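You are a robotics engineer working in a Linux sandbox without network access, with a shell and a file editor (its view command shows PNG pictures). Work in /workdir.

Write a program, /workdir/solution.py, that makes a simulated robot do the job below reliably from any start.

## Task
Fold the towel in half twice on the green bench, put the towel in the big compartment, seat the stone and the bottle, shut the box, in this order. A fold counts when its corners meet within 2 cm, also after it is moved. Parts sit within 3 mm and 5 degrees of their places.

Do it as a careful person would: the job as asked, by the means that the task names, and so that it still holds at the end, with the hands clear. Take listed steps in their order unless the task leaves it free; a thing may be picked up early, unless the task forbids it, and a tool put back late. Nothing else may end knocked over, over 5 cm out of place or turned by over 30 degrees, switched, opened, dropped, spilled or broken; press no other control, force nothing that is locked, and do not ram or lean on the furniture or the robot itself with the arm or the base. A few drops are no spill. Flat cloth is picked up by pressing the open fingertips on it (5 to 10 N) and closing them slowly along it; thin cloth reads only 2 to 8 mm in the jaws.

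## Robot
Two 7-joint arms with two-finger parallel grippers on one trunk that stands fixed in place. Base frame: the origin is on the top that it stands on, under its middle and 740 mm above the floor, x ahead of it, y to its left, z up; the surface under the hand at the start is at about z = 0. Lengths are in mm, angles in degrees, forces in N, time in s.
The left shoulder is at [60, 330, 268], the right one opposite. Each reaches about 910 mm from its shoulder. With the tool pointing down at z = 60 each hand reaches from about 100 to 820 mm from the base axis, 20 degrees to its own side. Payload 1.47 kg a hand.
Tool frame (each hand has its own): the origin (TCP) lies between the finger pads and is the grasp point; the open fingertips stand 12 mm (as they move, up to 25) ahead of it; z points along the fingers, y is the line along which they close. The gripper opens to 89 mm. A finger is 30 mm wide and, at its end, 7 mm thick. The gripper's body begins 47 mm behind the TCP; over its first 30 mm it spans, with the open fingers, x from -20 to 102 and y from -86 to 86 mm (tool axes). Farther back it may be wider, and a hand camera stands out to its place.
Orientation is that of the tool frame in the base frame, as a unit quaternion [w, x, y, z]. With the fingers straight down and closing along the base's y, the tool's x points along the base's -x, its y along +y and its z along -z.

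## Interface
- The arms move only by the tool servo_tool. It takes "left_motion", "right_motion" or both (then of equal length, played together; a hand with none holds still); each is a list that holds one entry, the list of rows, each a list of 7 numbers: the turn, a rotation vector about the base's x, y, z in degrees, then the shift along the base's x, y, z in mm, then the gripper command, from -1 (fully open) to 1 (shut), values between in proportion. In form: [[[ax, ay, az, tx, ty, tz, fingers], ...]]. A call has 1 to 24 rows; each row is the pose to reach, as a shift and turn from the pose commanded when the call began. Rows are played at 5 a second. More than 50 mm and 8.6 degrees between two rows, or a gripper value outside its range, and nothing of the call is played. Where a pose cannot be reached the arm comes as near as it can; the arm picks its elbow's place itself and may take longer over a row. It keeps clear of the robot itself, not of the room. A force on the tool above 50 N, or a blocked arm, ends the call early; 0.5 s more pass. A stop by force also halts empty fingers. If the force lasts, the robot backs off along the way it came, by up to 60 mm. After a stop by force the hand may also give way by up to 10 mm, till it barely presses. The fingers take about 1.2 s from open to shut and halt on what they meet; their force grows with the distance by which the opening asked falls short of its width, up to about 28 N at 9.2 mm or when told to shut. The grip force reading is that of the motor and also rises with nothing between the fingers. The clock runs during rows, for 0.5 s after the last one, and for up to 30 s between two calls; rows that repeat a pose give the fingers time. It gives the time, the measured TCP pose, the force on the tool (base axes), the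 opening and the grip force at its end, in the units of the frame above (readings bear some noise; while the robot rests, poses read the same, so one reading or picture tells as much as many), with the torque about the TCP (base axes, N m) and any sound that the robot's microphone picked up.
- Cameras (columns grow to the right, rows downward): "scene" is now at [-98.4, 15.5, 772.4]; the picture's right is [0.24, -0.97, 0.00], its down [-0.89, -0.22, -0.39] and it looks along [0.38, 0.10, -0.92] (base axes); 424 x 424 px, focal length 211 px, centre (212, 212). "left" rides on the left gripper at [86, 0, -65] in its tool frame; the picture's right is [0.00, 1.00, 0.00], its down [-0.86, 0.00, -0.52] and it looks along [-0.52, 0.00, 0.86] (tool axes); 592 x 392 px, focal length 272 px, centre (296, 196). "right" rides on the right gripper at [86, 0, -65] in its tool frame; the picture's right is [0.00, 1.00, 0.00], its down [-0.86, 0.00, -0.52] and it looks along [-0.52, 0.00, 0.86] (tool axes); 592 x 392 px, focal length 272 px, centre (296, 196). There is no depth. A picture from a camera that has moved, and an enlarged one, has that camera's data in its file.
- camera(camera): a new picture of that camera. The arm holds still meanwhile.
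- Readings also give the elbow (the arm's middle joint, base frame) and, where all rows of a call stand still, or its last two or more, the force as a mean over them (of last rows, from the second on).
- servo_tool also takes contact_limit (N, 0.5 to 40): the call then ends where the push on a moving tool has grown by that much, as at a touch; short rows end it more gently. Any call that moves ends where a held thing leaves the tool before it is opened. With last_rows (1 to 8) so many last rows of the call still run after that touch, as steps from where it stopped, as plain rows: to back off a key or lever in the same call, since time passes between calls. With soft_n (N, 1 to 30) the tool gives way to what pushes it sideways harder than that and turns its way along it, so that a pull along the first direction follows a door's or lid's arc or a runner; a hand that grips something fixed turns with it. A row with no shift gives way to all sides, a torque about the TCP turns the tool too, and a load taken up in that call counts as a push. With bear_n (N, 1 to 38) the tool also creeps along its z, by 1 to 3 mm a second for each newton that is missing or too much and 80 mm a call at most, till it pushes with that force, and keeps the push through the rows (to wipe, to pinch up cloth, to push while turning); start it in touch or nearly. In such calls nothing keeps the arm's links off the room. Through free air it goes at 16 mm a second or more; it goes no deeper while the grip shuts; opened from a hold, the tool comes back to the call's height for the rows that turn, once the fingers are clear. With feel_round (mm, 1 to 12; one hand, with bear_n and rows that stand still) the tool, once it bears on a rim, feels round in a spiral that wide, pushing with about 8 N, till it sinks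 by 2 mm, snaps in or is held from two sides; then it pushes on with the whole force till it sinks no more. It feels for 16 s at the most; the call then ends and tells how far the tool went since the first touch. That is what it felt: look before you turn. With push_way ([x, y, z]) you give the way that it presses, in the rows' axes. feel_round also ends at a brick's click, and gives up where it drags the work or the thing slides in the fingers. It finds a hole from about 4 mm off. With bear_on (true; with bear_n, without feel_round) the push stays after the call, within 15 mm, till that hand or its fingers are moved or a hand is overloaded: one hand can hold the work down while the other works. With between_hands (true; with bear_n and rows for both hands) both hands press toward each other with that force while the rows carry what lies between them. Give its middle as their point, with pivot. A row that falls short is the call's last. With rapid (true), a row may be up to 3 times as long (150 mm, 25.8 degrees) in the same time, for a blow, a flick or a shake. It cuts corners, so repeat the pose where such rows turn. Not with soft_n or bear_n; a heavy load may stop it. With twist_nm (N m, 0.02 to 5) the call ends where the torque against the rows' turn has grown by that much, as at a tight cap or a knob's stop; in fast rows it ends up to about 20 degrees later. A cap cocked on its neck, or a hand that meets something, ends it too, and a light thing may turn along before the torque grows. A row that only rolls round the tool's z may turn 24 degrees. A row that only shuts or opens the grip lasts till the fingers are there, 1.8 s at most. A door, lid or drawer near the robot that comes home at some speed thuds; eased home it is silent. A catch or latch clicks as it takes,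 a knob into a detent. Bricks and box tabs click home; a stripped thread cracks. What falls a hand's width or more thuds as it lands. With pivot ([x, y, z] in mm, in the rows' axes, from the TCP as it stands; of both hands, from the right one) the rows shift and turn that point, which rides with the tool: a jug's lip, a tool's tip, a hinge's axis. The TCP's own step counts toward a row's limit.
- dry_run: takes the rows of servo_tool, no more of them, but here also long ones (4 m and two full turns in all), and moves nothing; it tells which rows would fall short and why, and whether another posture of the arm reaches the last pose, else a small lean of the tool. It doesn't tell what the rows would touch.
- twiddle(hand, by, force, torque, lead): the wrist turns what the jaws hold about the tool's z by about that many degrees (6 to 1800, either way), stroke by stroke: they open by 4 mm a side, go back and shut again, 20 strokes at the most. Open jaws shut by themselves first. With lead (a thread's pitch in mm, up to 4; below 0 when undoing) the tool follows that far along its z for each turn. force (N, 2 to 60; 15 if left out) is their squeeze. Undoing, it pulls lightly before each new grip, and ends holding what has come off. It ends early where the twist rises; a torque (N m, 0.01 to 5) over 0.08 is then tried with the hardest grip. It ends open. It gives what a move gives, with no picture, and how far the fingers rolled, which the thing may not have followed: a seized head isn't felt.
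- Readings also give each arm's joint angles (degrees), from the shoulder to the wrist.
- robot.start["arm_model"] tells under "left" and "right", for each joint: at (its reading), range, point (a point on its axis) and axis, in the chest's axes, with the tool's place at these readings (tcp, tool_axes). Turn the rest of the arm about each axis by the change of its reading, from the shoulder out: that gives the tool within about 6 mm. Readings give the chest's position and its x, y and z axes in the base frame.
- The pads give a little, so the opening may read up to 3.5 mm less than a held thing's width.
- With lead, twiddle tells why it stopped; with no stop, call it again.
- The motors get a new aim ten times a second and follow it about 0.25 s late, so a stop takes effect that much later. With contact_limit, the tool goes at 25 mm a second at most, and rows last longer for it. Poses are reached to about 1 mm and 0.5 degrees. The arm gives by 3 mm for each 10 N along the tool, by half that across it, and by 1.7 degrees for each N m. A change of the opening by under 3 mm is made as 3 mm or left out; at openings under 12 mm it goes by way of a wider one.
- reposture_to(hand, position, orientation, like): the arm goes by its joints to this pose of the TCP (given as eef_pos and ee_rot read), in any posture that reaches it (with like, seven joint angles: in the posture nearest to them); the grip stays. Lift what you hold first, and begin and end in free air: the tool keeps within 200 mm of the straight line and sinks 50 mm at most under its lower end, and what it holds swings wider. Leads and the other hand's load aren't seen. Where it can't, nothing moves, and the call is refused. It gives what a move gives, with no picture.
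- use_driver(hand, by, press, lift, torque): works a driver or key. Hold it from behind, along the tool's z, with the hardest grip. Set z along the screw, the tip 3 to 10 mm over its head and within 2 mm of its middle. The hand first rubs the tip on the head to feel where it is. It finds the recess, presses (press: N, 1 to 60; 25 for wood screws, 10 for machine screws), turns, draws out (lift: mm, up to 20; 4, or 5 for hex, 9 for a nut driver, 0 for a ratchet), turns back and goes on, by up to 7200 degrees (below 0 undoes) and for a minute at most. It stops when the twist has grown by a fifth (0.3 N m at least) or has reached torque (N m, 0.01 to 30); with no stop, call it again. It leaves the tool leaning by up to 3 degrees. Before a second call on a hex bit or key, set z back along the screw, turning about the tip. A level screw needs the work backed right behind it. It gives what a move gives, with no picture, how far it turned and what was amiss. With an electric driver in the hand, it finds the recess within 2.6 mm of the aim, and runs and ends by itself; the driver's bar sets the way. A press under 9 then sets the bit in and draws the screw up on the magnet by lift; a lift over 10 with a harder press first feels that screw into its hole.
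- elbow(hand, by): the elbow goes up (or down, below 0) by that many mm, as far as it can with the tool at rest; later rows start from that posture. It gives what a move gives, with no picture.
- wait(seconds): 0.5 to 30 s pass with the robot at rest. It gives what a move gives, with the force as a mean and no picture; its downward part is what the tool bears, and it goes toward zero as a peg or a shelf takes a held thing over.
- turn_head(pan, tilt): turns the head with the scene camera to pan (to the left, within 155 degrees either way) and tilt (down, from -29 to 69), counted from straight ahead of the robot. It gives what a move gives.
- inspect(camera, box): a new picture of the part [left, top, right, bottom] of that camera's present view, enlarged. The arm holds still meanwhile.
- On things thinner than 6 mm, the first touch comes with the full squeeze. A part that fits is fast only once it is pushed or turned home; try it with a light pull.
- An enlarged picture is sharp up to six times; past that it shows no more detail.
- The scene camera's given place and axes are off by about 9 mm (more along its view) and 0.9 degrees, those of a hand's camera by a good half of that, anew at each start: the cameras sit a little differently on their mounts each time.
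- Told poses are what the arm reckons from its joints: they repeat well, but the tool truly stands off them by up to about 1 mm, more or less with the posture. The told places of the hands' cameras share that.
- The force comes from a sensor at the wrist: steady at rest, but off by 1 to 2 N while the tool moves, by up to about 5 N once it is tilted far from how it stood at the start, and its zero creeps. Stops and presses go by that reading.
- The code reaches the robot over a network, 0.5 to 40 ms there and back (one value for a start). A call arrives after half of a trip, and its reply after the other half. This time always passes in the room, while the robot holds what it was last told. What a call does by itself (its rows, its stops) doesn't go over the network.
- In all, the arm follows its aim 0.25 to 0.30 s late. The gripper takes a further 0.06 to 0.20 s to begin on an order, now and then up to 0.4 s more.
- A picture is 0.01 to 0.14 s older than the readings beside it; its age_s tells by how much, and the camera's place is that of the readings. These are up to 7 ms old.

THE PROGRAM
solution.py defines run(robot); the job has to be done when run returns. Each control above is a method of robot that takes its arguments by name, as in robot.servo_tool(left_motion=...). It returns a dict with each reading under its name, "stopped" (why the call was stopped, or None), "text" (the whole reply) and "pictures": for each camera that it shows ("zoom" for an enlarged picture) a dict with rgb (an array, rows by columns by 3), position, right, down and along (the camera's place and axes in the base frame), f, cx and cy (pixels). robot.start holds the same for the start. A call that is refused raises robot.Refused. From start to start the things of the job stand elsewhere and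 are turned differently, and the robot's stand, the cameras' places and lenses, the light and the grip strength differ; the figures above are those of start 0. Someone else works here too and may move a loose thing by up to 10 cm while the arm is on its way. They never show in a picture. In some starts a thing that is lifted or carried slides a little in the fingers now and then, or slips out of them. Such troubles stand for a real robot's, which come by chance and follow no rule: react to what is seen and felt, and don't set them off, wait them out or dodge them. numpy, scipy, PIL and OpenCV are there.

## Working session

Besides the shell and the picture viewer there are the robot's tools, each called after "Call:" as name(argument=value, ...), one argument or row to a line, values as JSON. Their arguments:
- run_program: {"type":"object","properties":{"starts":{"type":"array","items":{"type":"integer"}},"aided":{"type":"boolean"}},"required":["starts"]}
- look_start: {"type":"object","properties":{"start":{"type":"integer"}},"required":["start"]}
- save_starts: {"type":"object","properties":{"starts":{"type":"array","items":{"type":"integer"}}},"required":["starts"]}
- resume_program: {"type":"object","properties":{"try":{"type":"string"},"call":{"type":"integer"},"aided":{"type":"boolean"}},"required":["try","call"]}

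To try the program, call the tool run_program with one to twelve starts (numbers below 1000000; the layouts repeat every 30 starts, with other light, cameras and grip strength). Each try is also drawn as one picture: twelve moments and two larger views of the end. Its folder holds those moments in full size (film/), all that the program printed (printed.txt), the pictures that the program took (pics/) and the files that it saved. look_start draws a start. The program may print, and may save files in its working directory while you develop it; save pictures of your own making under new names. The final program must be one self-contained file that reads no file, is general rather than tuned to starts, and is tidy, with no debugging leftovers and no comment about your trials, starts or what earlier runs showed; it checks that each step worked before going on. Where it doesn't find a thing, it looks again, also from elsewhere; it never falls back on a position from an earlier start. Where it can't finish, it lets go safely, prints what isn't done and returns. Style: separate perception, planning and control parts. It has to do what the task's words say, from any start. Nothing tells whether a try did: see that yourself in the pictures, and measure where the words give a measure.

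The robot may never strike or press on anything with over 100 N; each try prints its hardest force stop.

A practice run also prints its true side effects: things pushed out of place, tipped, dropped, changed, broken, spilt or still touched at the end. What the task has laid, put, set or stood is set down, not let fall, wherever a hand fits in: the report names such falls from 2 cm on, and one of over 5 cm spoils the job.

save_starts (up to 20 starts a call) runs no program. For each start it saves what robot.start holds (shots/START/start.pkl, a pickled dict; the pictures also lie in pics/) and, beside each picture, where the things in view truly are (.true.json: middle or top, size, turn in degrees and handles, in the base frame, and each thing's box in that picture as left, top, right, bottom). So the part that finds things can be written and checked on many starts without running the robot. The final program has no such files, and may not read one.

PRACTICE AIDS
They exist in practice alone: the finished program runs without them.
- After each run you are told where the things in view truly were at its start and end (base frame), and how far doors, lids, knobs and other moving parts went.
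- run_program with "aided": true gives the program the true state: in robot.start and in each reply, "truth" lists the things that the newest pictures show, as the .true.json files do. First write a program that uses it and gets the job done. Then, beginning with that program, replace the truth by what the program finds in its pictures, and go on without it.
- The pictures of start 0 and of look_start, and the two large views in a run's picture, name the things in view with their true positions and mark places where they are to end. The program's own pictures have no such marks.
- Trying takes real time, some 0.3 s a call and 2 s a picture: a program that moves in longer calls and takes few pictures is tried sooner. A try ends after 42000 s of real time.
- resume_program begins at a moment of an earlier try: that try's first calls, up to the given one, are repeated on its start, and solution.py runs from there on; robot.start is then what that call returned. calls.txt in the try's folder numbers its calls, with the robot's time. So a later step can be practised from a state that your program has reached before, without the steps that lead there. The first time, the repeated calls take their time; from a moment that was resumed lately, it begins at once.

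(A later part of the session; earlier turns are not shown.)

Call:
resume_program(
  try="123_start3",
  call=128,
  aided=true,
)

```text
start 3: the program ran to its end; ended at 329 s after 77 calls; force stops 0; side effects: none; picture: runs/128_start3/film.png
truly, at the start (base frame, mm): towel middle [317.0, -187.0, 16.0], its own corners [[339.0, -185.0, 1.0], [356.0, -121.0, 7.0], [337.0, -122.0, 7.0], [261.0, -284.0, 1.0]], 29% lying open; green bench top [196.0, -212.0, 0.0], turned 95.0 degrees; big compartment top [252.0, 51.0, 6.0], turned -15.0 degrees; cleaning kit box middle [260.0, 81.0, 31.0], turned -15.0 degrees; oilstone middle [355.0, -324.0, 13.0], turned -89.0 degrees; dropper bottle middle [453.0, -502.0, 23.0], turned -139.0 degrees; kit box lid middle [170.0, -620.0, 20.0], turned -135.0 degrees
truly, at the end (base frame, mm): towel middle [423.0, -141.0, 5.0], its own corners [[503.0, -82.0, 1.0], [493.0, -82.0, 35.0], [501.0, -71.0, 21.0], [485.0, -83.0, 2.0]], 26% lying open; green bench top [196.0, -212.0, 0.0], turned 95.0 degrees; big compartment top [252.0, 51.0, 6.0], turned -15.0 degrees; cleaning kit box middle [260.0, 81.0, 31.0], turned -15.0 degrees; dropper bottle middle [453.0, -502.0, 23.0], turned -139.0 degrees; kit box lid middle [170.0, -620.0, 20.0], turned -135.0 degrees; blue plug middle [372.0, 768.0, 7.0], turned -175.0 degrees
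.. top 127 [[12,-170,1],[-3,131,1],[219,150,125],[225,-153,110]] 255 401
.. top 110 [[-3,-152,1],[5,150,1],[98,150,110],[96,-152,92]] 143 336
.. top 57 [[-3,-152,1],[1,150,1],[45,150,57],[34,-152,40]] 71 311
.. top 21 [[-24,-149,1],[5,151,1],[15,150,20],[4,-152,3]] 28 303
.. top 22 [[-24,-149,1],[5,151,1],[8,150,22],[-1,-152,3]] 23 303
.. top 19 [[-24,-149,1],[5,151,1],[0,152,4],[-1,-152,3]] 23 304
.. top 19 [[-24,-149,1],[5,151,1],[0,152,4],[-1,-152,3]] 23 304
seen halve top 19 [[-24,-149,1],[5,151,1],[0,152,4],[-1,-152,3]] 23 304
30 2
peeled 0.00 top 128 [[283,-76,1],[121,-62,100],[130,-76,124],[283,-53,3]] 29 196
landed 2 top 49 [[-3,1,1],[-59,16,30],[-30,9,49],[-5,20,4]] 35 65
released top 37 [[-3,1,1],[-8,13,37],[7,4,22],[-5,20,3]] 23 38
wiped top 35 [[-16,0,1],[-17,10,35],[-6,3,21],[-19,18,2]] 20 35
felt [0. 0. 0.] top 35 [[-16,0,1],[-17,10,35],[-6,3,21],[-19,18,2]] 20 35
seen flip top 35 [[-16,0,1],[-17,10,35],[-6,3,21],[-19,18,2]] 20 35
77 1
```

View /workdir/runs/128_start3/strip.png

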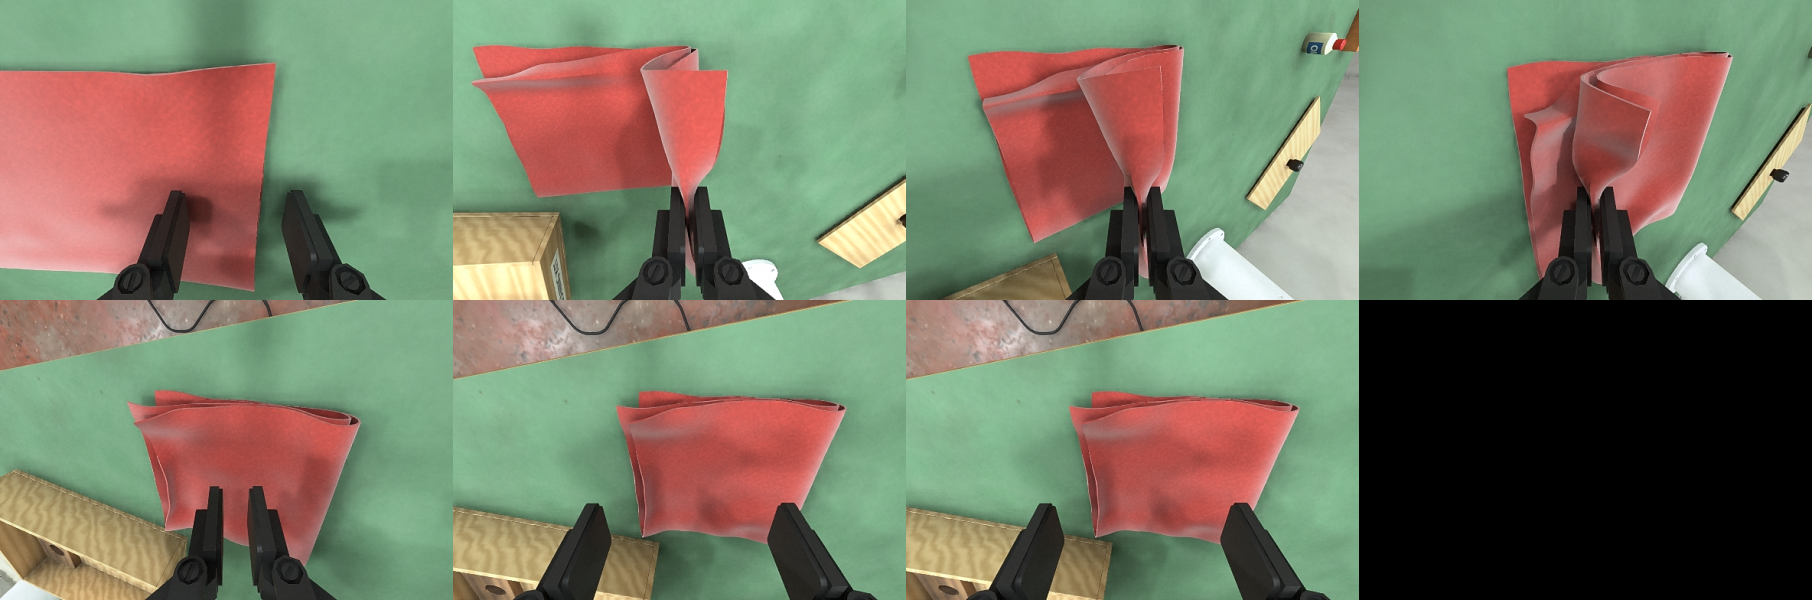

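```bash
cd /workdir/dev; cat > e39.py <<'E'
def run(robot):
    try:
        place, _ = restore(robot, '115_start3/s080.pkl'); arms = place.arms; arms.opening = dict(left=0., right=0.)
        holder, taker = 'right', 'left'
        arms.move({h: arms.aim[h].shifted([-30, -110, 80 + 30 * (h == holder)]) for h in HANDS}, step=20.)
        arms.shift(taker, [0, -30, -40]); arms.grip({taker: 80.}, rows=6); arms.shift(taker, [0, 150, 0])
        watch(place, taker); a = arms.aim[holder]; arms.move({holder: Pose(hook(holder), a.axes)}, step=10.); slow_spin(place, holder, arms.joints(holder)[6] - 160, 5.); keep(place); print(_S['calls'])
        for k in range(8):
            if k: slow_spin(place, holder, 45.)
            snap(place, taker); print(arms.pose(holder).inward(KK()).round().astype(int).tolist())
    except Exception: print(traceback.format_exc()[-400:])
E
cd ..; python3 dev/build.py dev/tail.py dev/res.py dev/e3[13456789].py
```

```text
(no output)
```

Call:
resume_program(
  try="120_start3",
  call=105,
  aided=true,
)

```text
start 3: the program ran to its end; ended at 249 s after 25 calls; force stops 0; side effects: shop towel is still touched; picture: runs/129_start3/film.png
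truly, at the start (base frame, mm): towel middle [317.0, -187.0, 16.0], its own corners [[339.0, -185.0, 1.0], [356.0, -121.0, 7.0], [337.0, -122.0, 7.0], [261.0, -284.0, 1.0]], 29% lying open; green bench top [196.0, -212.0, 0.0], turned 95.0 degrees; big compartment top [252.0, 51.0, 6.0], turned -15.0 degrees; cleaning kit box middle [260.0, 81.0, 31.0], turned -15.0 degrees; oilstone middle [355.0, -324.0, 13.0], turned -89.0 degrees; dropper bottle middle [453.0, -502.0, 23.0], turned -139.0 degrees; kit box lid middle [170.0, -620.0, 20.0], turned -135.0 degrees
truly, at the end (base frame, mm): towel middle [342.0, -154.0, 355.0], its own corners [[359.0, -211.0, 160.0], [377.0, -182.0, 269.0], [376.0, -147.0, 573.0], [260.0, -155.0, 315.0]], 11% lying open; green bench top [196.0, -212.0, 0.0], turned 95.0 degrees; big compartment top [252.0, 51.0, 6.0], turned -15.0 degrees; cleaning kit box middle [260.0, 81.0, 31.0], turned -15.0 degrees; oilstone middle [453.0, -695.0, 13.0], turned -179.0 degrees; dropper bottle middle [453.0, -502.0, 23.0], turned -139.0 degrees; kit box lid middle [170.0, -620.0, 20.0], turned -135.0 degrees
10
[[-9, -54, 421], [-10, -10, 319], [-16, 0, 13], [105, -21, 265]]
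[[0, -58, 422], [-11, -15, 319], [-16, 0, 13], [112, -1, 264]]
[[6, -61, 423], [-11, -21, 319], [-16, 0, 13], [111, 6, 265]]
[[10, -61, 423], [-11, -26, 318], [-16, 0, 13], [108, 11, 266]]
[[15, -59, 424], [-8, -31, 317], [-16, 0, 13], [106, 13, 268]]
[[13, -58, 425], [-9, -31, 317], [-16, 1, 13], [103, 15, 268]]
[[15, -58, 425], [-8, -33, 317], [-16, 0, 13], [102, 16, 269]]
[[17, -59, 425], [-8, -34, 316], [-16, 0, 12], [101, 15, 269]]
```

View /workdir/runs/129_start3/strip.png

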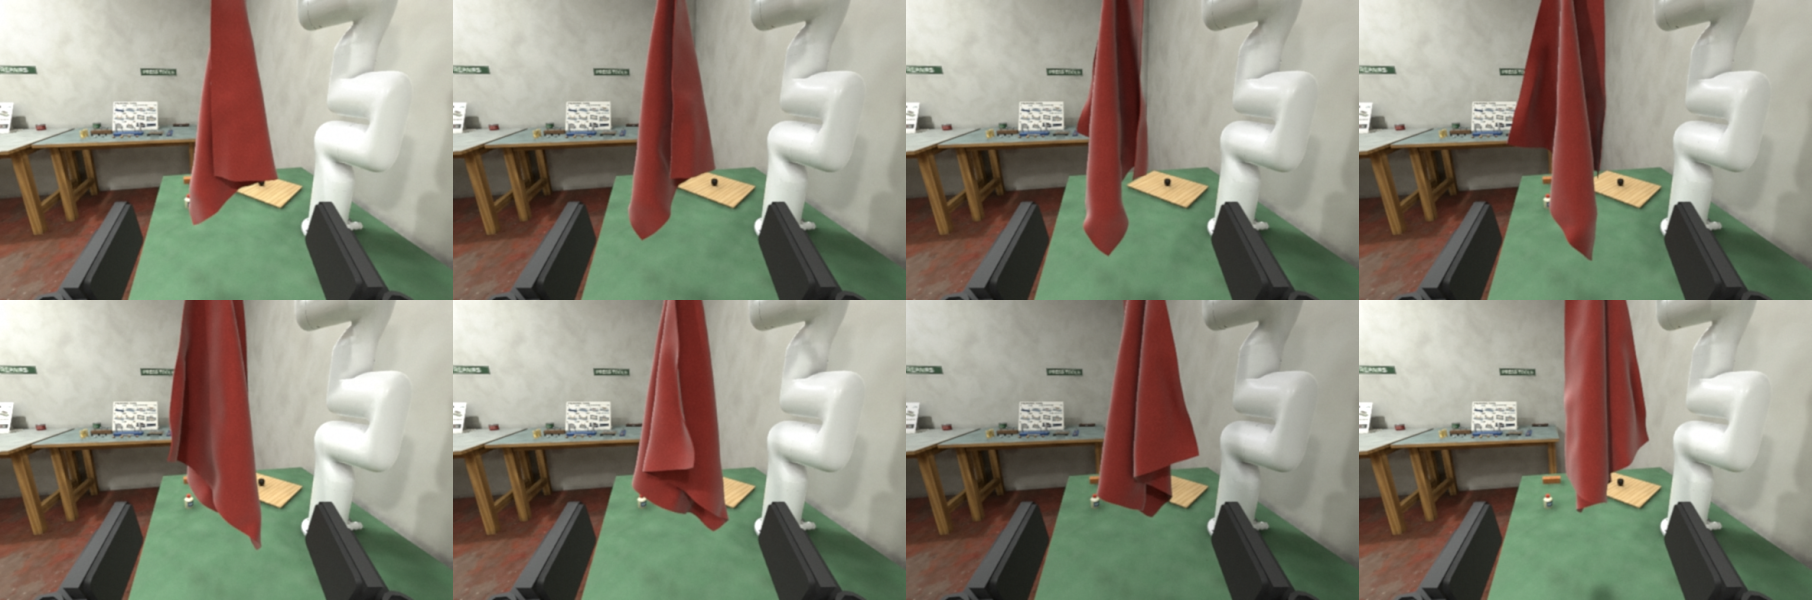

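```bash
cd /workdir/dev; cat > e40.py <<'E'
def run(robot):
    try:
        place, _ = restore(robot, '115_start3/s080.pkl'); arms = place.arms; arms.opening['right'] = 0.
        holder, taker = 'right', 'left'
        a = arms.aim[holder]; slow_spin(place, holder, (90 - heading(a.axes[:, 0])) % 360, 4.); arms.shift(holder, [0, 0, -60], step=6.); a = arms.aim[holder]; print(arms.joints(holder))
        for tilt, roll in ((0, 0), (20, 0), (45, 0), (70, 0), (90, 0), (45, 30), (45, -30), (20, 0)):
            ax = a.axes @ turn(1, tilt) @ turn(0, roll); arms.play({holder: straight(arms.aim[holder], Pose(a.outward([0, 0, 24]) - 24 * ax[:, 2], ax), count=10)}, lenient=True)
            snap(place, holder, tag=str((tilt, roll))); snap(place, taker); print(a.inward(KK()).round().astype(int).tolist())
    except Exception: print(traceback.format_exc()[-400:])
E
cd ..; python3 dev/build.py dev/tail.py dev/res.py dev/e3[13456789].py dev/e40.py
```

```text
(no output)
```

Call:
resume_program(
  try="129_start3",
  call=115,
  aided=true,
)

```text
start 3: the program ran to its end; ended at 257 s after 23 calls; force stops 0; side effects: shop towel is still touched; picture: runs/130_start3/film.png
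truly, at the start (base frame, mm): towel middle [317.0, -187.0, 16.0], its own corners [[339.0, -185.0, 1.0], [356.0, -121.0, 7.0], [337.0, -122.0, 7.0], [261.0, -284.0, 1.0]], 29% lying open; green bench top [196.0, -212.0, 0.0], turned 95.0 degrees; big compartment top [252.0, 51.0, 6.0], turned -15.0 degrees; cleaning kit box middle [260.0, 81.0, 31.0], turned -15.0 degrees; oilstone middle [355.0, -324.0, 13.0], turned -89.0 degrees; dropper bottle middle [453.0, -502.0, 23.0], turned -139.0 degrees; kit box lid middle [170.0, -620.0, 20.0], turned -135.0 degrees
truly, at the end (base frame, mm): towel middle [385.0, -126.0, 306.0], its own corners [[415.0, -169.0, 113.0], [409.0, -132.0, 213.0], [373.0, -167.0, 495.0], [395.0, -177.0, 261.0]], 10% lying open; green bench top [196.0, -212.0, 0.0], turned 95.0 degrees; big compartment top [252.0, 51.0, 6.0], turned -15.0 degrees; cleaning kit box middle [260.0, 81.0, 31.0], turned -15.0 degrees; oilstone middle [453.0, -695.0, 13.0], turned -179.0 degrees; dropper bottle middle [453.0, -502.0, 23.0], turned -139.0 degrees; kit box lid middle [170.0, -620.0, 20.0], turned -135.0 degrees
[ 18.2 -11.9  10.   78.4   1.9 113.7 -60.8]
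[[13, -58, 425], [-9, -31, 317], [-16, 1, 13], [103, 13, 268]]
[[-32, -23, 416], [8, 7, 317], [-19, 0, 19], [76, -63, 257]]
[[-22, 26, 407], [18, 18, 306], [-19, 0, 27], [-9, -58, 252]]
[[12, 46, 397], [30, 25, 294], [-17, 0, 35], [-37, 4, 251]]
[[5, 56, 389], [26, 32, 286], [-12, 1, 40], [-37, -8, 252]]
[[5, 40, 407], [28, 14, 307], [-19, 5, 29], [-7, 38, 257]]
                                            ~~~~~~~~~^^^^^^^^^^^^^^^^^^^^^^^^^^^^^^^^^^^^^^^^^^^^^^^^^^^^^^^^^^^^^^^^^^^^^^^^^^^^^^^^^^^^^^^^^^^^^^^^^^^^^^^^^^^^^^^
  File "solution.py", line 1797, in play
    raise Trouble(stopped or "out of reach")
<run_path>.Trouble: stopped in row 10 (right hand): the arm was blocked (upper arm on something outside); the commanded pose is now the measured one
```

View /workdir/runs/130_start3/strip.png

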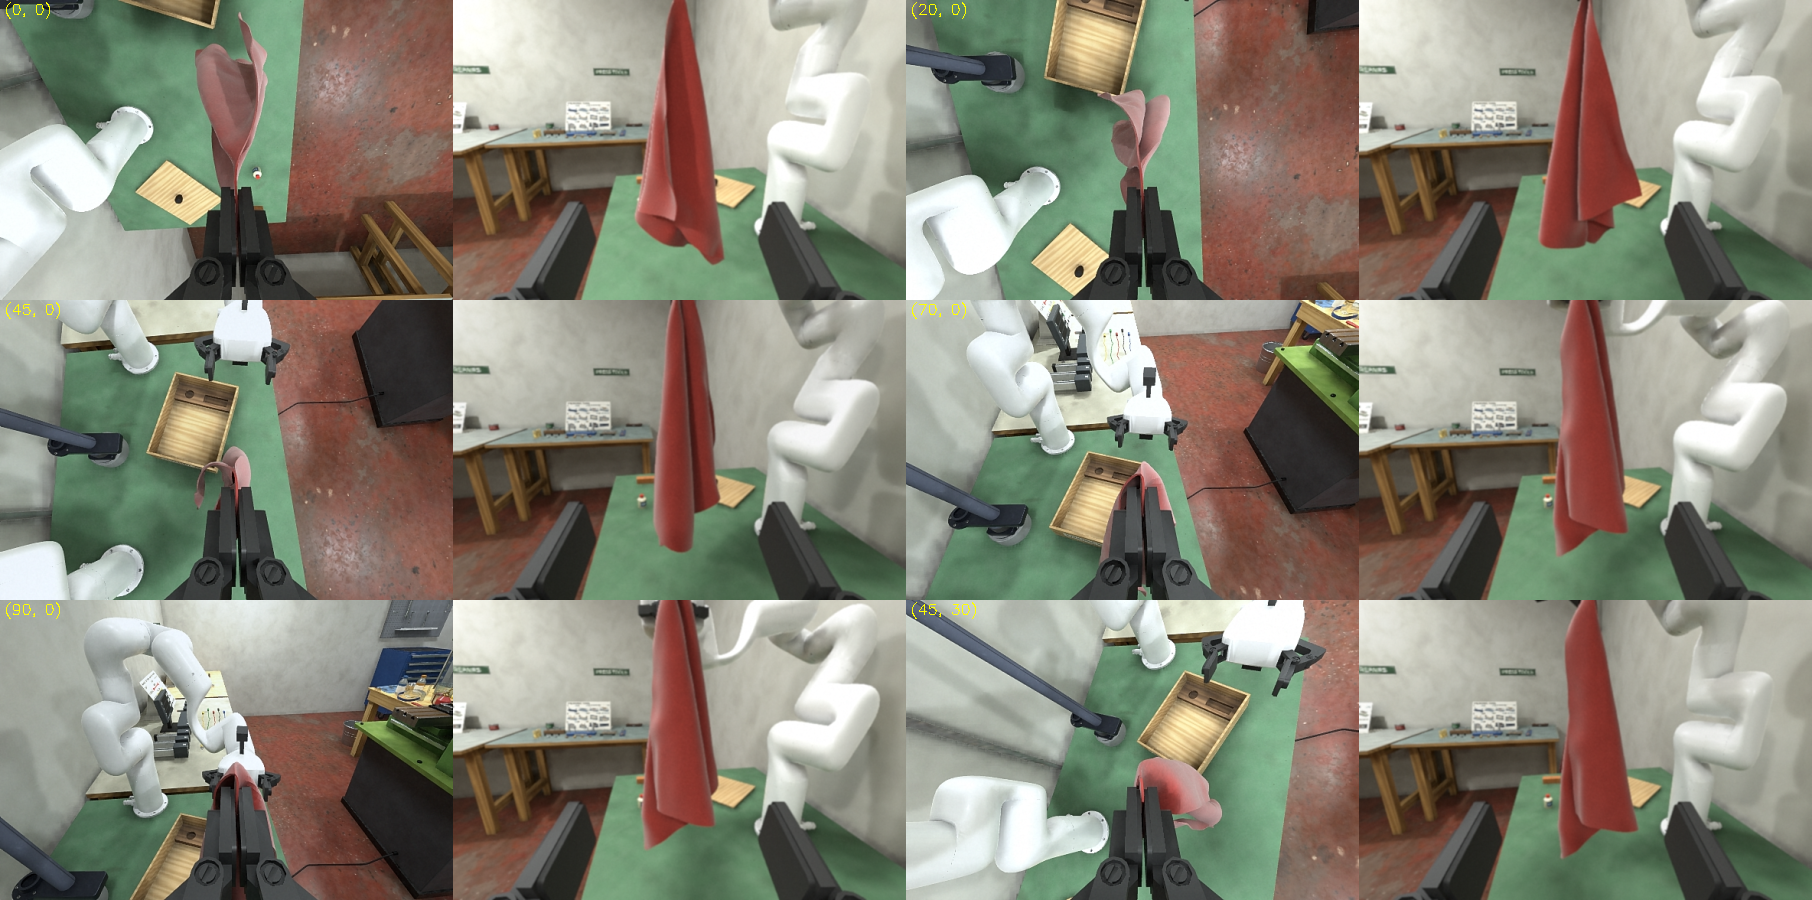

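```bash
cd /workdir/dev; grep -E "TAKEN|HANDED" ../runs/116_start3/log.txt | cut -c1-200; cat > e40.py <<'E'
def safe_play(place, paths, **kw):
    arms = place.arms; q = {h: follow(h, arms.joints(h), p) for h, p in paths.items()}
    m = min(min(room_gap(h, q[h], place.room.walls).min(), 3 * joint_slack(q[h]).min()) for h in q)
    if m < 8: raise Trouble(f'unsafe {m:.0f} {[x[-1] for x in q.values()]}')
    return arms.play(paths, lenient=True, **kw)
def run(robot):
    try:
        place, _ = restore(robot, '115_start3/s080.pkl'); arms = place.arms; arms.opening['right'] = 0.
        holder, taker = 'right', 'left'
        a = arms.aim[holder]; by = wrap(90 - heading(a.axes[:, 0])); by -= 360 * np.sign(by) * (abs(arms.joints(holder)[6] - by) > 170)
        slow_spin(place, holder, by, 4.); arms.shift(holder, [0, 80, -60], step=6.); arms.shift(taker, [0, 80, 0]); a = arms.aim[holder]; print(arms.joints(holder))
        for tilt, roll in ((0, 0), (-20, 0), (-40, 0), (-55, 0), (-20, 0), (0, 0)):
            ax = a.axes @ turn(1, tilt) @ turn(0, roll); safe_play(place, {holder: straight(arms.aim[holder], Pose(a.outward([0, 0, 24]) - 24 * ax[:, 2] + [0.8 * tilt, 1.5 * tilt, 0], ax), count=10)})
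            snap(place, holder, tag=str((tilt, roll))); snap(place, taker); print(Pose(arms.pose(holder).point, a.axes).inward(KK()).round().astype(int).tolist())
    except Exception: print(traceback.format_exc()[-400:])
E
cd ..; python3 dev/build.py dev/tail.py dev/res.py dev/e3[13456789].py dev/e40.py
```

```text
[30 201s] TAKEN 16.39 1.6 [-6.6 -0.1  3.2]
[34 209s] HANDED 1.6 [ -4.1 -12.9  24.9  84.6   5.5 106.9 -73. ] [-27.8  -9.8   3.3  68.4   0.6 121.4 -63.2]
```

Call:
resume_program(
  try="116_start3",
  call=133,
  aided=true,
)

```text
start 3: the program ran to its end; ended at 263 s after 22 calls; force stops 0; side effects: shop towel is still touched; picture: runs/131_start3/film.png
truly, at the start (base frame, mm): towel middle [317.0, -187.0, 16.0], its own corners [[339.0, -185.0, 1.0], [356.0, -121.0, 7.0], [337.0, -122.0, 7.0], [261.0, -284.0, 1.0]], 29% lying open; green bench top [196.0, -212.0, 0.0], turned 95.0 degrees; big compartment top [252.0, 51.0, 6.0], turned -15.0 degrees; cleaning kit box middle [260.0, 81.0, 31.0], turned -15.0 degrees; oilstone middle [355.0, -324.0, 13.0], turned -89.0 degrees; dropper bottle middle [453.0, -502.0, 23.0], turned -139.0 degrees; kit box lid middle [170.0, -620.0, 20.0], turned -135.0 degrees
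truly, at the end (base frame, mm): towel middle [364.0, -44.0, 308.0], its own corners [[401.0, -87.0, 231.0], [360.0, -70.0, 523.0], [323.0, -68.0, 254.0], [369.0, -2.0, 110.0]], 15% lying open; green bench top [196.0, -212.0, 0.0], turned 95.0 degrees; big compartment top [252.0, 51.0, 6.0], turned -15.0 degrees; cleaning kit box middle [260.0, 81.0, 31.0], turned -15.0 degrees; oilstone middle [453.0, -695.0, 13.0], turned -179.0 degrees; dropper bottle middle [453.0, -502.0, 23.0], turned -139.0 degrees; kit box lid middle [170.0, -620.0, 20.0], turned -135.0 degrees
[ 15.5  -2.9  23.9  68.9   1.2 113.9 -50.1]
[[-5, 52, 294], [1, 1, 2], [-7, -30, 273], [67, -5, 415]]
[[23, 62, 292], [0, 0, 2], [-35, -2, 278], [43, -36, 423]]
[[24, 57, 286], [-1, 0, 2], [-43, 22, 286], [7, -43, 428]]
[[35, 36, 278], [-1, 0, 2], [-36, 45, 293], [-28, -39, 427]]
[[19, 63, 293], [0, 0, 2], [-30, -4, 278], [55, -24, 422]]
[[-16, 41, 294], [1, 0, 2], [3, -37, 271], [69, 9, 415]]
```

View /workdir/runs/131_start3/strip.png

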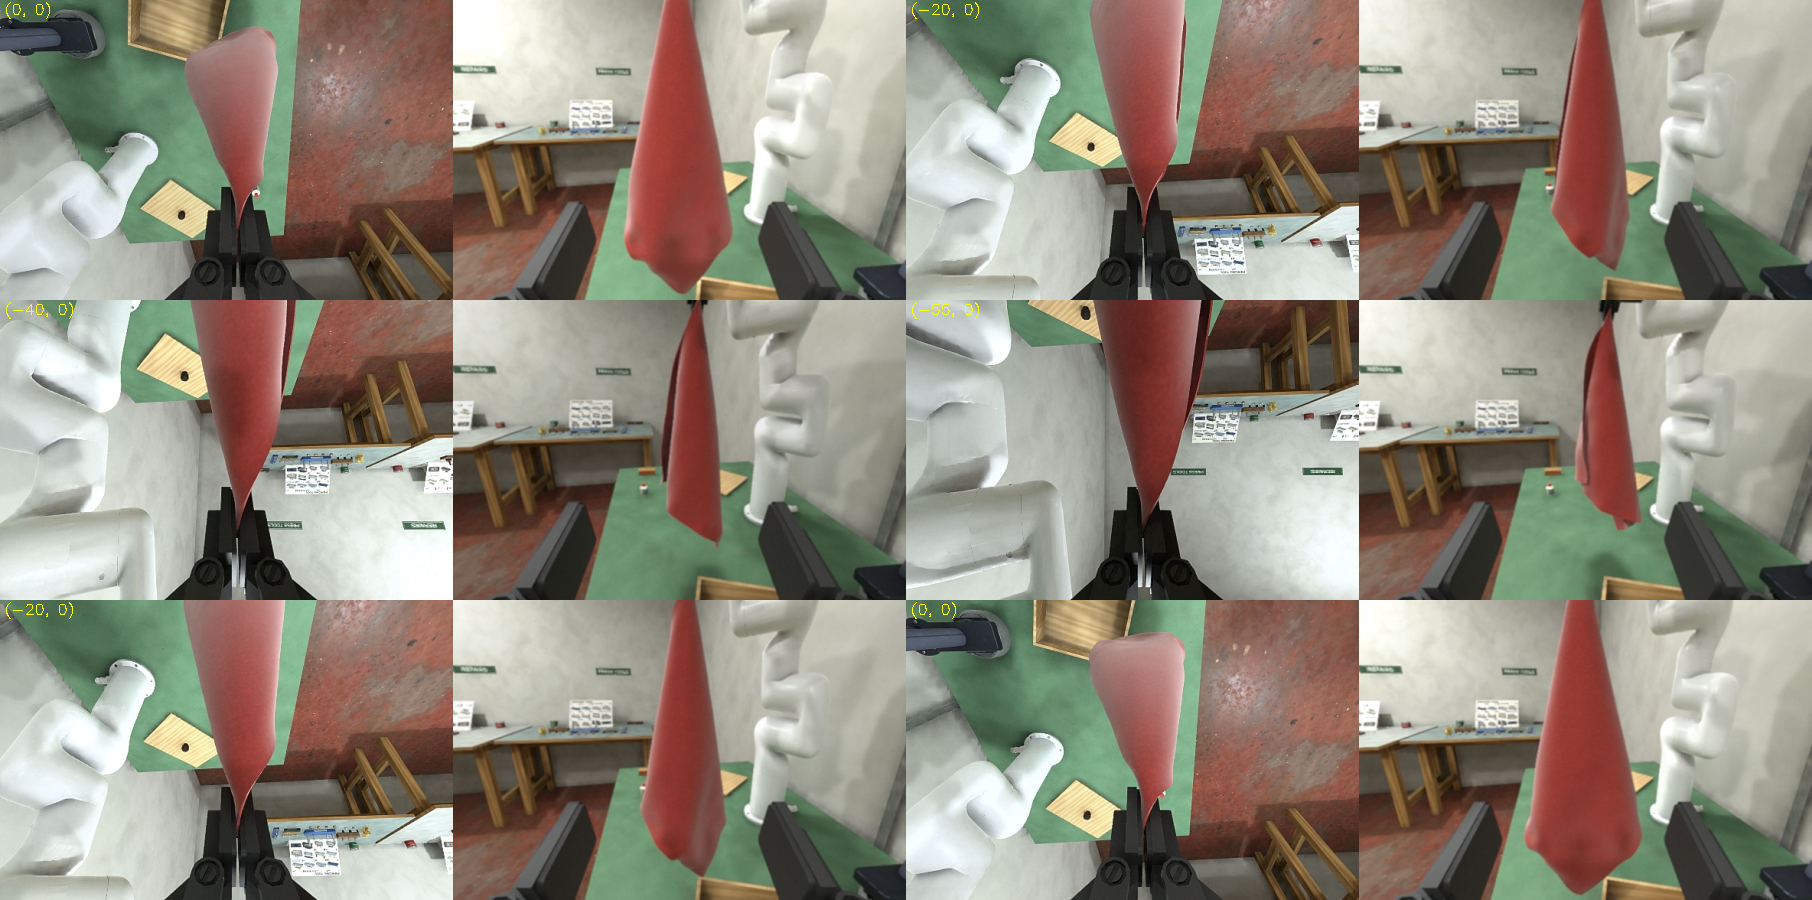

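```bash
cd /workdir/dev; cat ../src/b_view.py | sed -n 1,103p; cat ../src/f_route.py | sed -n 1,60p; for s in 0 1 2 3 4 5 6 7 8 9 10 11 12 13 14 15 16 17 18 19; do f=$(ls -t ../runs/*_start$s/s[0-9]*.pkl 2>/dev/null | head -1); d=$(dirname $f); echo -n "$(ls $d/s[0-9]*.pkl | head -1 | sed 's/..\/runs\///') "; done
```

```text
# ======================================================================================
# Perception: cameras and colours
# ======================================================================================

class View:
    """One picture with its camera. `mount` corrects the told camera pose: a shift and a turn in its own axes."""

    def __init__(self, picture, mount, bench_tint=None):
        self.rgb = np.asarray(picture["rgb"], np.float32)
        self.linear = self.rgb ** 2 / 255
        self.greenness = self.linear[..., 1] - self.linear[..., 0]
        self.focal = float(picture["f"])
        self.middle = np.array([picture["cx"], picture["cy"]], float) - 0.5
        axes = np.array([picture["right"], picture["down"], picture["along"]], float).T
        self.told = Pose(np.array(picture["position"], float), Rotation.from_matrix(axes).as_matrix())
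        self.pose = self.told.then(Pose(mount[:3], turn_matrix(mount[3:])))
        logs = np.log(cv2.GaussianBlur(self.rgb, (0, 0), 0.6) + 4.0)
        colours = np.stack([logs[..., 0] - logs[..., 1], logs[..., 1] - logs[..., 2], logs.mean(-1)], -1)
        self.bench_tint = self._bench_tint(colours, bench_tint)
        self.colours = colours - self.bench_tint

    @staticmethod
    def _bench_tint(colours, earlier):
        green = (colours[..., 0] < -0.15) & (colours[..., 1] > 0.08) & (colours[..., 1] < 0.45) & (colours[..., 2] > 3.5)
        if green.mean() > 0.03:
            return np.median(colours[green], axis=0)
        return np.array([-0.28, 0.27, 4.6], np.float32) if earlier is None else earlier

    def mounted(self, mount):
        view = copy.copy(self)
        view.pose = self.told.then(Pose(mount[:3], turn_matrix(mount[3:])))
        return view

    def project(self, points):
        local = self.pose.inward(points)
        depth = np.where(local[..., 2:] > 1.0, local[..., 2:], 1e-3)
        return self.middle + self.focal * local[..., :2] / depth

    def rays(self, pixels):
        flat = (np.asarray(pixels, float) - self.middle) / self.focal
        return unit(np.concatenate([flat, np.ones(flat.shape[:-1] + (1,))], -1) @ self.pose.axes.T)

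    def on_plane(self, pixels, z):
        rays = self.rays(pixels)
        return self.pose.point + rays * (z - self.pose.point[2]) / np.minimum(rays[..., 2:], -1e-3)

    def holds(self, pixels, border=1.0):
        size = np.array(self.rgb.shape[1::-1]) - 1
        return ((pixels >= border) & (pixels <= size - border)).all(-1)

    def sample(self, image, pixels, outside=0.0):
        pixels = np.clip(pixels, -1e4, 1e4).astype(np.float32)
        sheet = pixels.reshape(-1, pixels.shape[-2], 2)
        values = cv2.remap(np.asarray(image, np.float32), sheet, None, cv2.INTER_LINEAR,
                           borderMode=cv2.BORDER_CONSTANT, borderValue=(outside,) * 3)
        return values.reshape(pixels.shape[:-1] + np.shape(image)[2:])

    def pixel_size(self, point):
        return self.pose.inward(point)[..., 2] / self.focal

    def material(self, name):
        """Mask of a material, told by its colour against that of the bench top."""
        red, yellow, light = np.moveaxis(self.colours, -1, 0)
        if name == "bench":
            return (red < 0.14) & (np.abs(yellow) < 0.2)
        if name == "towel":
            return (red > 0.42) & (yellow < -0.04 + 0.1 * (red - 0.9).clip(0)) & (light > -1.7)
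        if name == "wood":
            return (red > 0.3) & (red < 0.62) & (yellow > -0.02) & (light > -1.0)
        if name == "stone":
            return (red > 0.58) & (yellow > 0.09) & (light > -1.2)
        if name == "dark":
            return (light < -0.75) & (red > 0.1) & (red < 0.7)
        if name == "finger":
            return ndimage.binary_opening((red > 0.1) & (red < 0.45) & (light < -0.3), iterations=3)
        if name == "grey":
            return (red > 0.14) & (red < 0.42) & (yellow < -0.1)
        return (red > 0.14) & (red < 0.44) & (yellow < 0.03) & (light > -0.1)


class Grid:
    """Square cells on a level plane, for looking at the bench from straight above."""

    def __init__(self, centre, half_size, cell):
        self.cell = cell
        self.origin = np.asarray(centre, float)[:2] - half_size
        counts = np.ceil(2 * np.broadcast_to(half_size, 2) / cell).astype(int) + 1
        self.points = self.place(np.stack(np.meshgrid(np.arange(counts[0]), np.arange(counts[1])), -1))

    def place(self, cells):
        return self.origin + np.asarray(cells, float) * self.cell

    def cells(self, points):
        return (np.asarray(points, float)[..., :2] - self.origin) / self.cell

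    def show(self, view, image, z, outside=0.0):
        return view.sample(image, view.project(at_height(self.points, z)), outside)

    def read(self, image, points, outside=0.0):
        cells = self.cells(points)
        return ndimage.map_coordinates(np.asarray(image, float), [cells[..., 1], cells[..., 0]], order=1, cval=outside)


@dataclass
class Room:
    """What the arms have to keep clear of: walls as (point, inward normal), named prisms, refused (hand, joints)."""
    bench: Rect
    walls: list
    prisms: dict
    refused: list = field(default_factory=list)

    def without(self, *names):
        return replace(self, prisms={name: prism for name, prism in self.prisms.items() if name not in names})

    def with_open_box(self):
        """The same room with the four walls of the box in place of its whole body."""
        if "box" not in self.prisms:
            return self
        box = self.prisms["box"]
        length, width = box.size
        sides = [((end * (length - BOX_WALL) / 2, 0), (BOX_WALL, width)) for end in (-1, 1)]
        sides += [((0, end * (width - BOX_WALL) / 2), (length, BOX_WALL)) for end in (-1, 1)]
        walls = {index: Rect(box.outward(middle), box.yaw, size, box.height) for index, (middle, size) in enumerate(sides)}
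        return replace(self, prisms={**self.without("box").prisms, **walls})

    def clearance(self, points):
        """How far points on the bench lie from its edge and from all that stands on it."""
        return np.min([-self.bench.distance(points)] + [prism.distance(points) for prism in [*self.prisms.values(), *FEET]], 0)


def posture_gap(hand, joints, room, other_joints, opening=FULL_OPENING, load=None):
    """Least distance of a travelling arm from everything; `load` has points of a held thing, in tool axes."""
    tool = arm_chain(hand, joints)[2]
    prisms = [*room.prisms.values(), *FEET, disc((0, 0), 2000.0, HULLS["box"][:, 2].max())]
    gaps = [room_gap(hand, joints, room.walls), things_gap(tool, gripper_points(opening), prisms),
            arms_gap({hand: joints, other(hand): other_joints})]
    if load is not None:
        walls = [Rect(point - 500 * normal, heading(normal), (1000, 4000), 2000.0) for point, normal in room.walls]
        gaps.append(things_gap(tool, load, prisms + walls + [disc((-30, 0), 50, 500)]))
        points = tool.point[..., None, :] + load[::2] @ np.swapaxes(tool.axes, -1, -2)
        for arm, posture, last in ((hand, joints, 3), (other(hand), other_joints, 6)):
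            distances = norm(points[..., None, :] - arm_spheres(arm, posture)[..., None, SPHERE_JOINTS <= last, :])
            gaps.append((distances - SPHERE_RADII[SPHERE_JOINTS <= last]).min((-1, -2)))
    return np.min(gaps, axis=0)


def posture_margin(hand, joints, room, opening=FULL_OPENING):
    """How far a posture is from those that the robot cannot or will not take beside the resting other arm."""
    spheres = arm_spheres(hand, joints)[..., WRIST_SPHERES, :]
    margins = [3 * (joint_slack(joints) - 3), reach_slack(joints), room_gap(hand, joints, room.walls) - 13,
               things_gap(arm_chain(hand, joints)[2], gripper_points(opening), FEET[2:4]) - 21,
               arms_gap({hand: joints, other(hand): resting_posture(other(hand))}) - 32, 3 * (joints[..., 5] - 6)]
    for prism in [*room.prisms.values(), disc((0, 0), 2000.0)]:
        gaps = np.maximum(prism.distance(spheres), spheres[..., 2] - prism.height) - SPHERE_RADII[WRIST_SPHERES]
        margins.append(3 * gaps.min(-1))
    margins += [3 * (np.abs(joints - posture).max(-1) - 12) for arm, posture in room.refused if arm == hand]
    return np.nan_to_num(np.min(margins, axis=0), nan=-99.0)


def tucked_posture(hand, swing, radius, height, wrist):
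    point = at_height(SHOULDER[hand][:2] + radius * direction(swing), height)
113_start0/s051.pkl 115_start1/s082.pkl 113_start2/s050.pkl 129_start3/s010.pkl 113_start4/s050.pkl 113_start5/s052.pkl 113_start6/s057.pkl 113_start7/s051.pkl 113_start8/s051.pkl 113_start9/s066.pkl 113_start10/s050.pkl 113_start11/s049.pkl 093_start12/s052.pkl   093_start15/s046.pkl  093_start17/s050.pkl  115_start19/s093.pkl dirname: missing operand
Try 'dirname --help' for more information.
ls: cannot access '/s[0-9]*.pkl': No such file or directory
dirname: missing operand
Try 'dirname --help' for more information.
ls: cannot access '/s[0-9]*.pkl': No such file or directory
dirname: missing operand
Try 'dirname --help' for more information.
ls: cannot access '/s[0-9]*.pkl': No such file or directory
dirname: missing operand
Try 'dirname --help' for more information.
ls: cannot access '/s[0-9]*.pkl': No such file or directory
```

```bash
cd /workdir && ls && ls src dev && wc -l src/* && cat dev/build.py
```

```text
dev
pics
runs
shots
solution.py
src
src_v1
src_v2
start0
dev:
__pycache__
air0.py
all.py
bite.py
bite2.py
build.py
calib.py
calib2.py
calib3.py
calib4.py
cat.py
chk.py
cloth.py
colors.py
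course9.pkl
cu.py
data
e1.py
e10.py
e11.py
e12.py
e2.py
e20.py
e21.py
e22.py
e23.py
e24.py
e3.py
e30.py
e31.py
e32.py
e33.py
e34.py
e35.py
e36.py
e37.py
e38.py
e39.py
e4.py
e40.py
e5.py
e6.py
e7.py
e8.py
e9.py
ed.py
edge1.py
fake.py
feas.py
fl.py
heap.py
iklog.pkl
iktest.py
last.sh
lg.sh
lib.py
logs.sh
m.png
m1.png
m2.png
maps.png
maps.py
maps2.py
mont.py
off.py
p1.py
p2.py
queue.json
res.py
rigid.py
sc1.py
seen.py
show.py
side.py
space.py
st1.py
st2.py
st3.py
stow.py
survey.py
survey0.png
survey1.png
t1.py
t2.py
t3.py
t4.py
t5.py
t6.py
tail.py
towels.png
truth.py
tw0.py
tw1.py
tw2.py
views.py
x1.py
x2.py
xl2.py
xlib.py

src:
a_head.py
b_view.py
c_edges.py
d_towel.py
e_arm.py
f_route.py
g_parts.py
g_strokes.py
h_control.py
i_parts.py
j_folder.py
   250 src/a_head.py
   103 src/b_view.py
   285 src/c_edges.py
   161 src/d_towel.py
   142 src/e_arm.py
    99 src/f_route.py
   142 src/g_parts.py
   542 src/g_strokes.py
   370 src/h_control.py
   191 src/i_parts.py
   305 src/j_folder.py
  2590 total
import glob,sys
src=''.join(open(f).read() for f in sorted(glob.glob('/workdir/src/[a-z]_*.py')))
open('/workdir/dev/lib.py','w').write(src)
if len(sys.argv)>1:
    extra='' if sys.argv[1]=='final' else ''.join('\n\n'+open(f).read() for f in sys.argv[1:])
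    open('/workdir/solution.py','w').write(src+extra)
```

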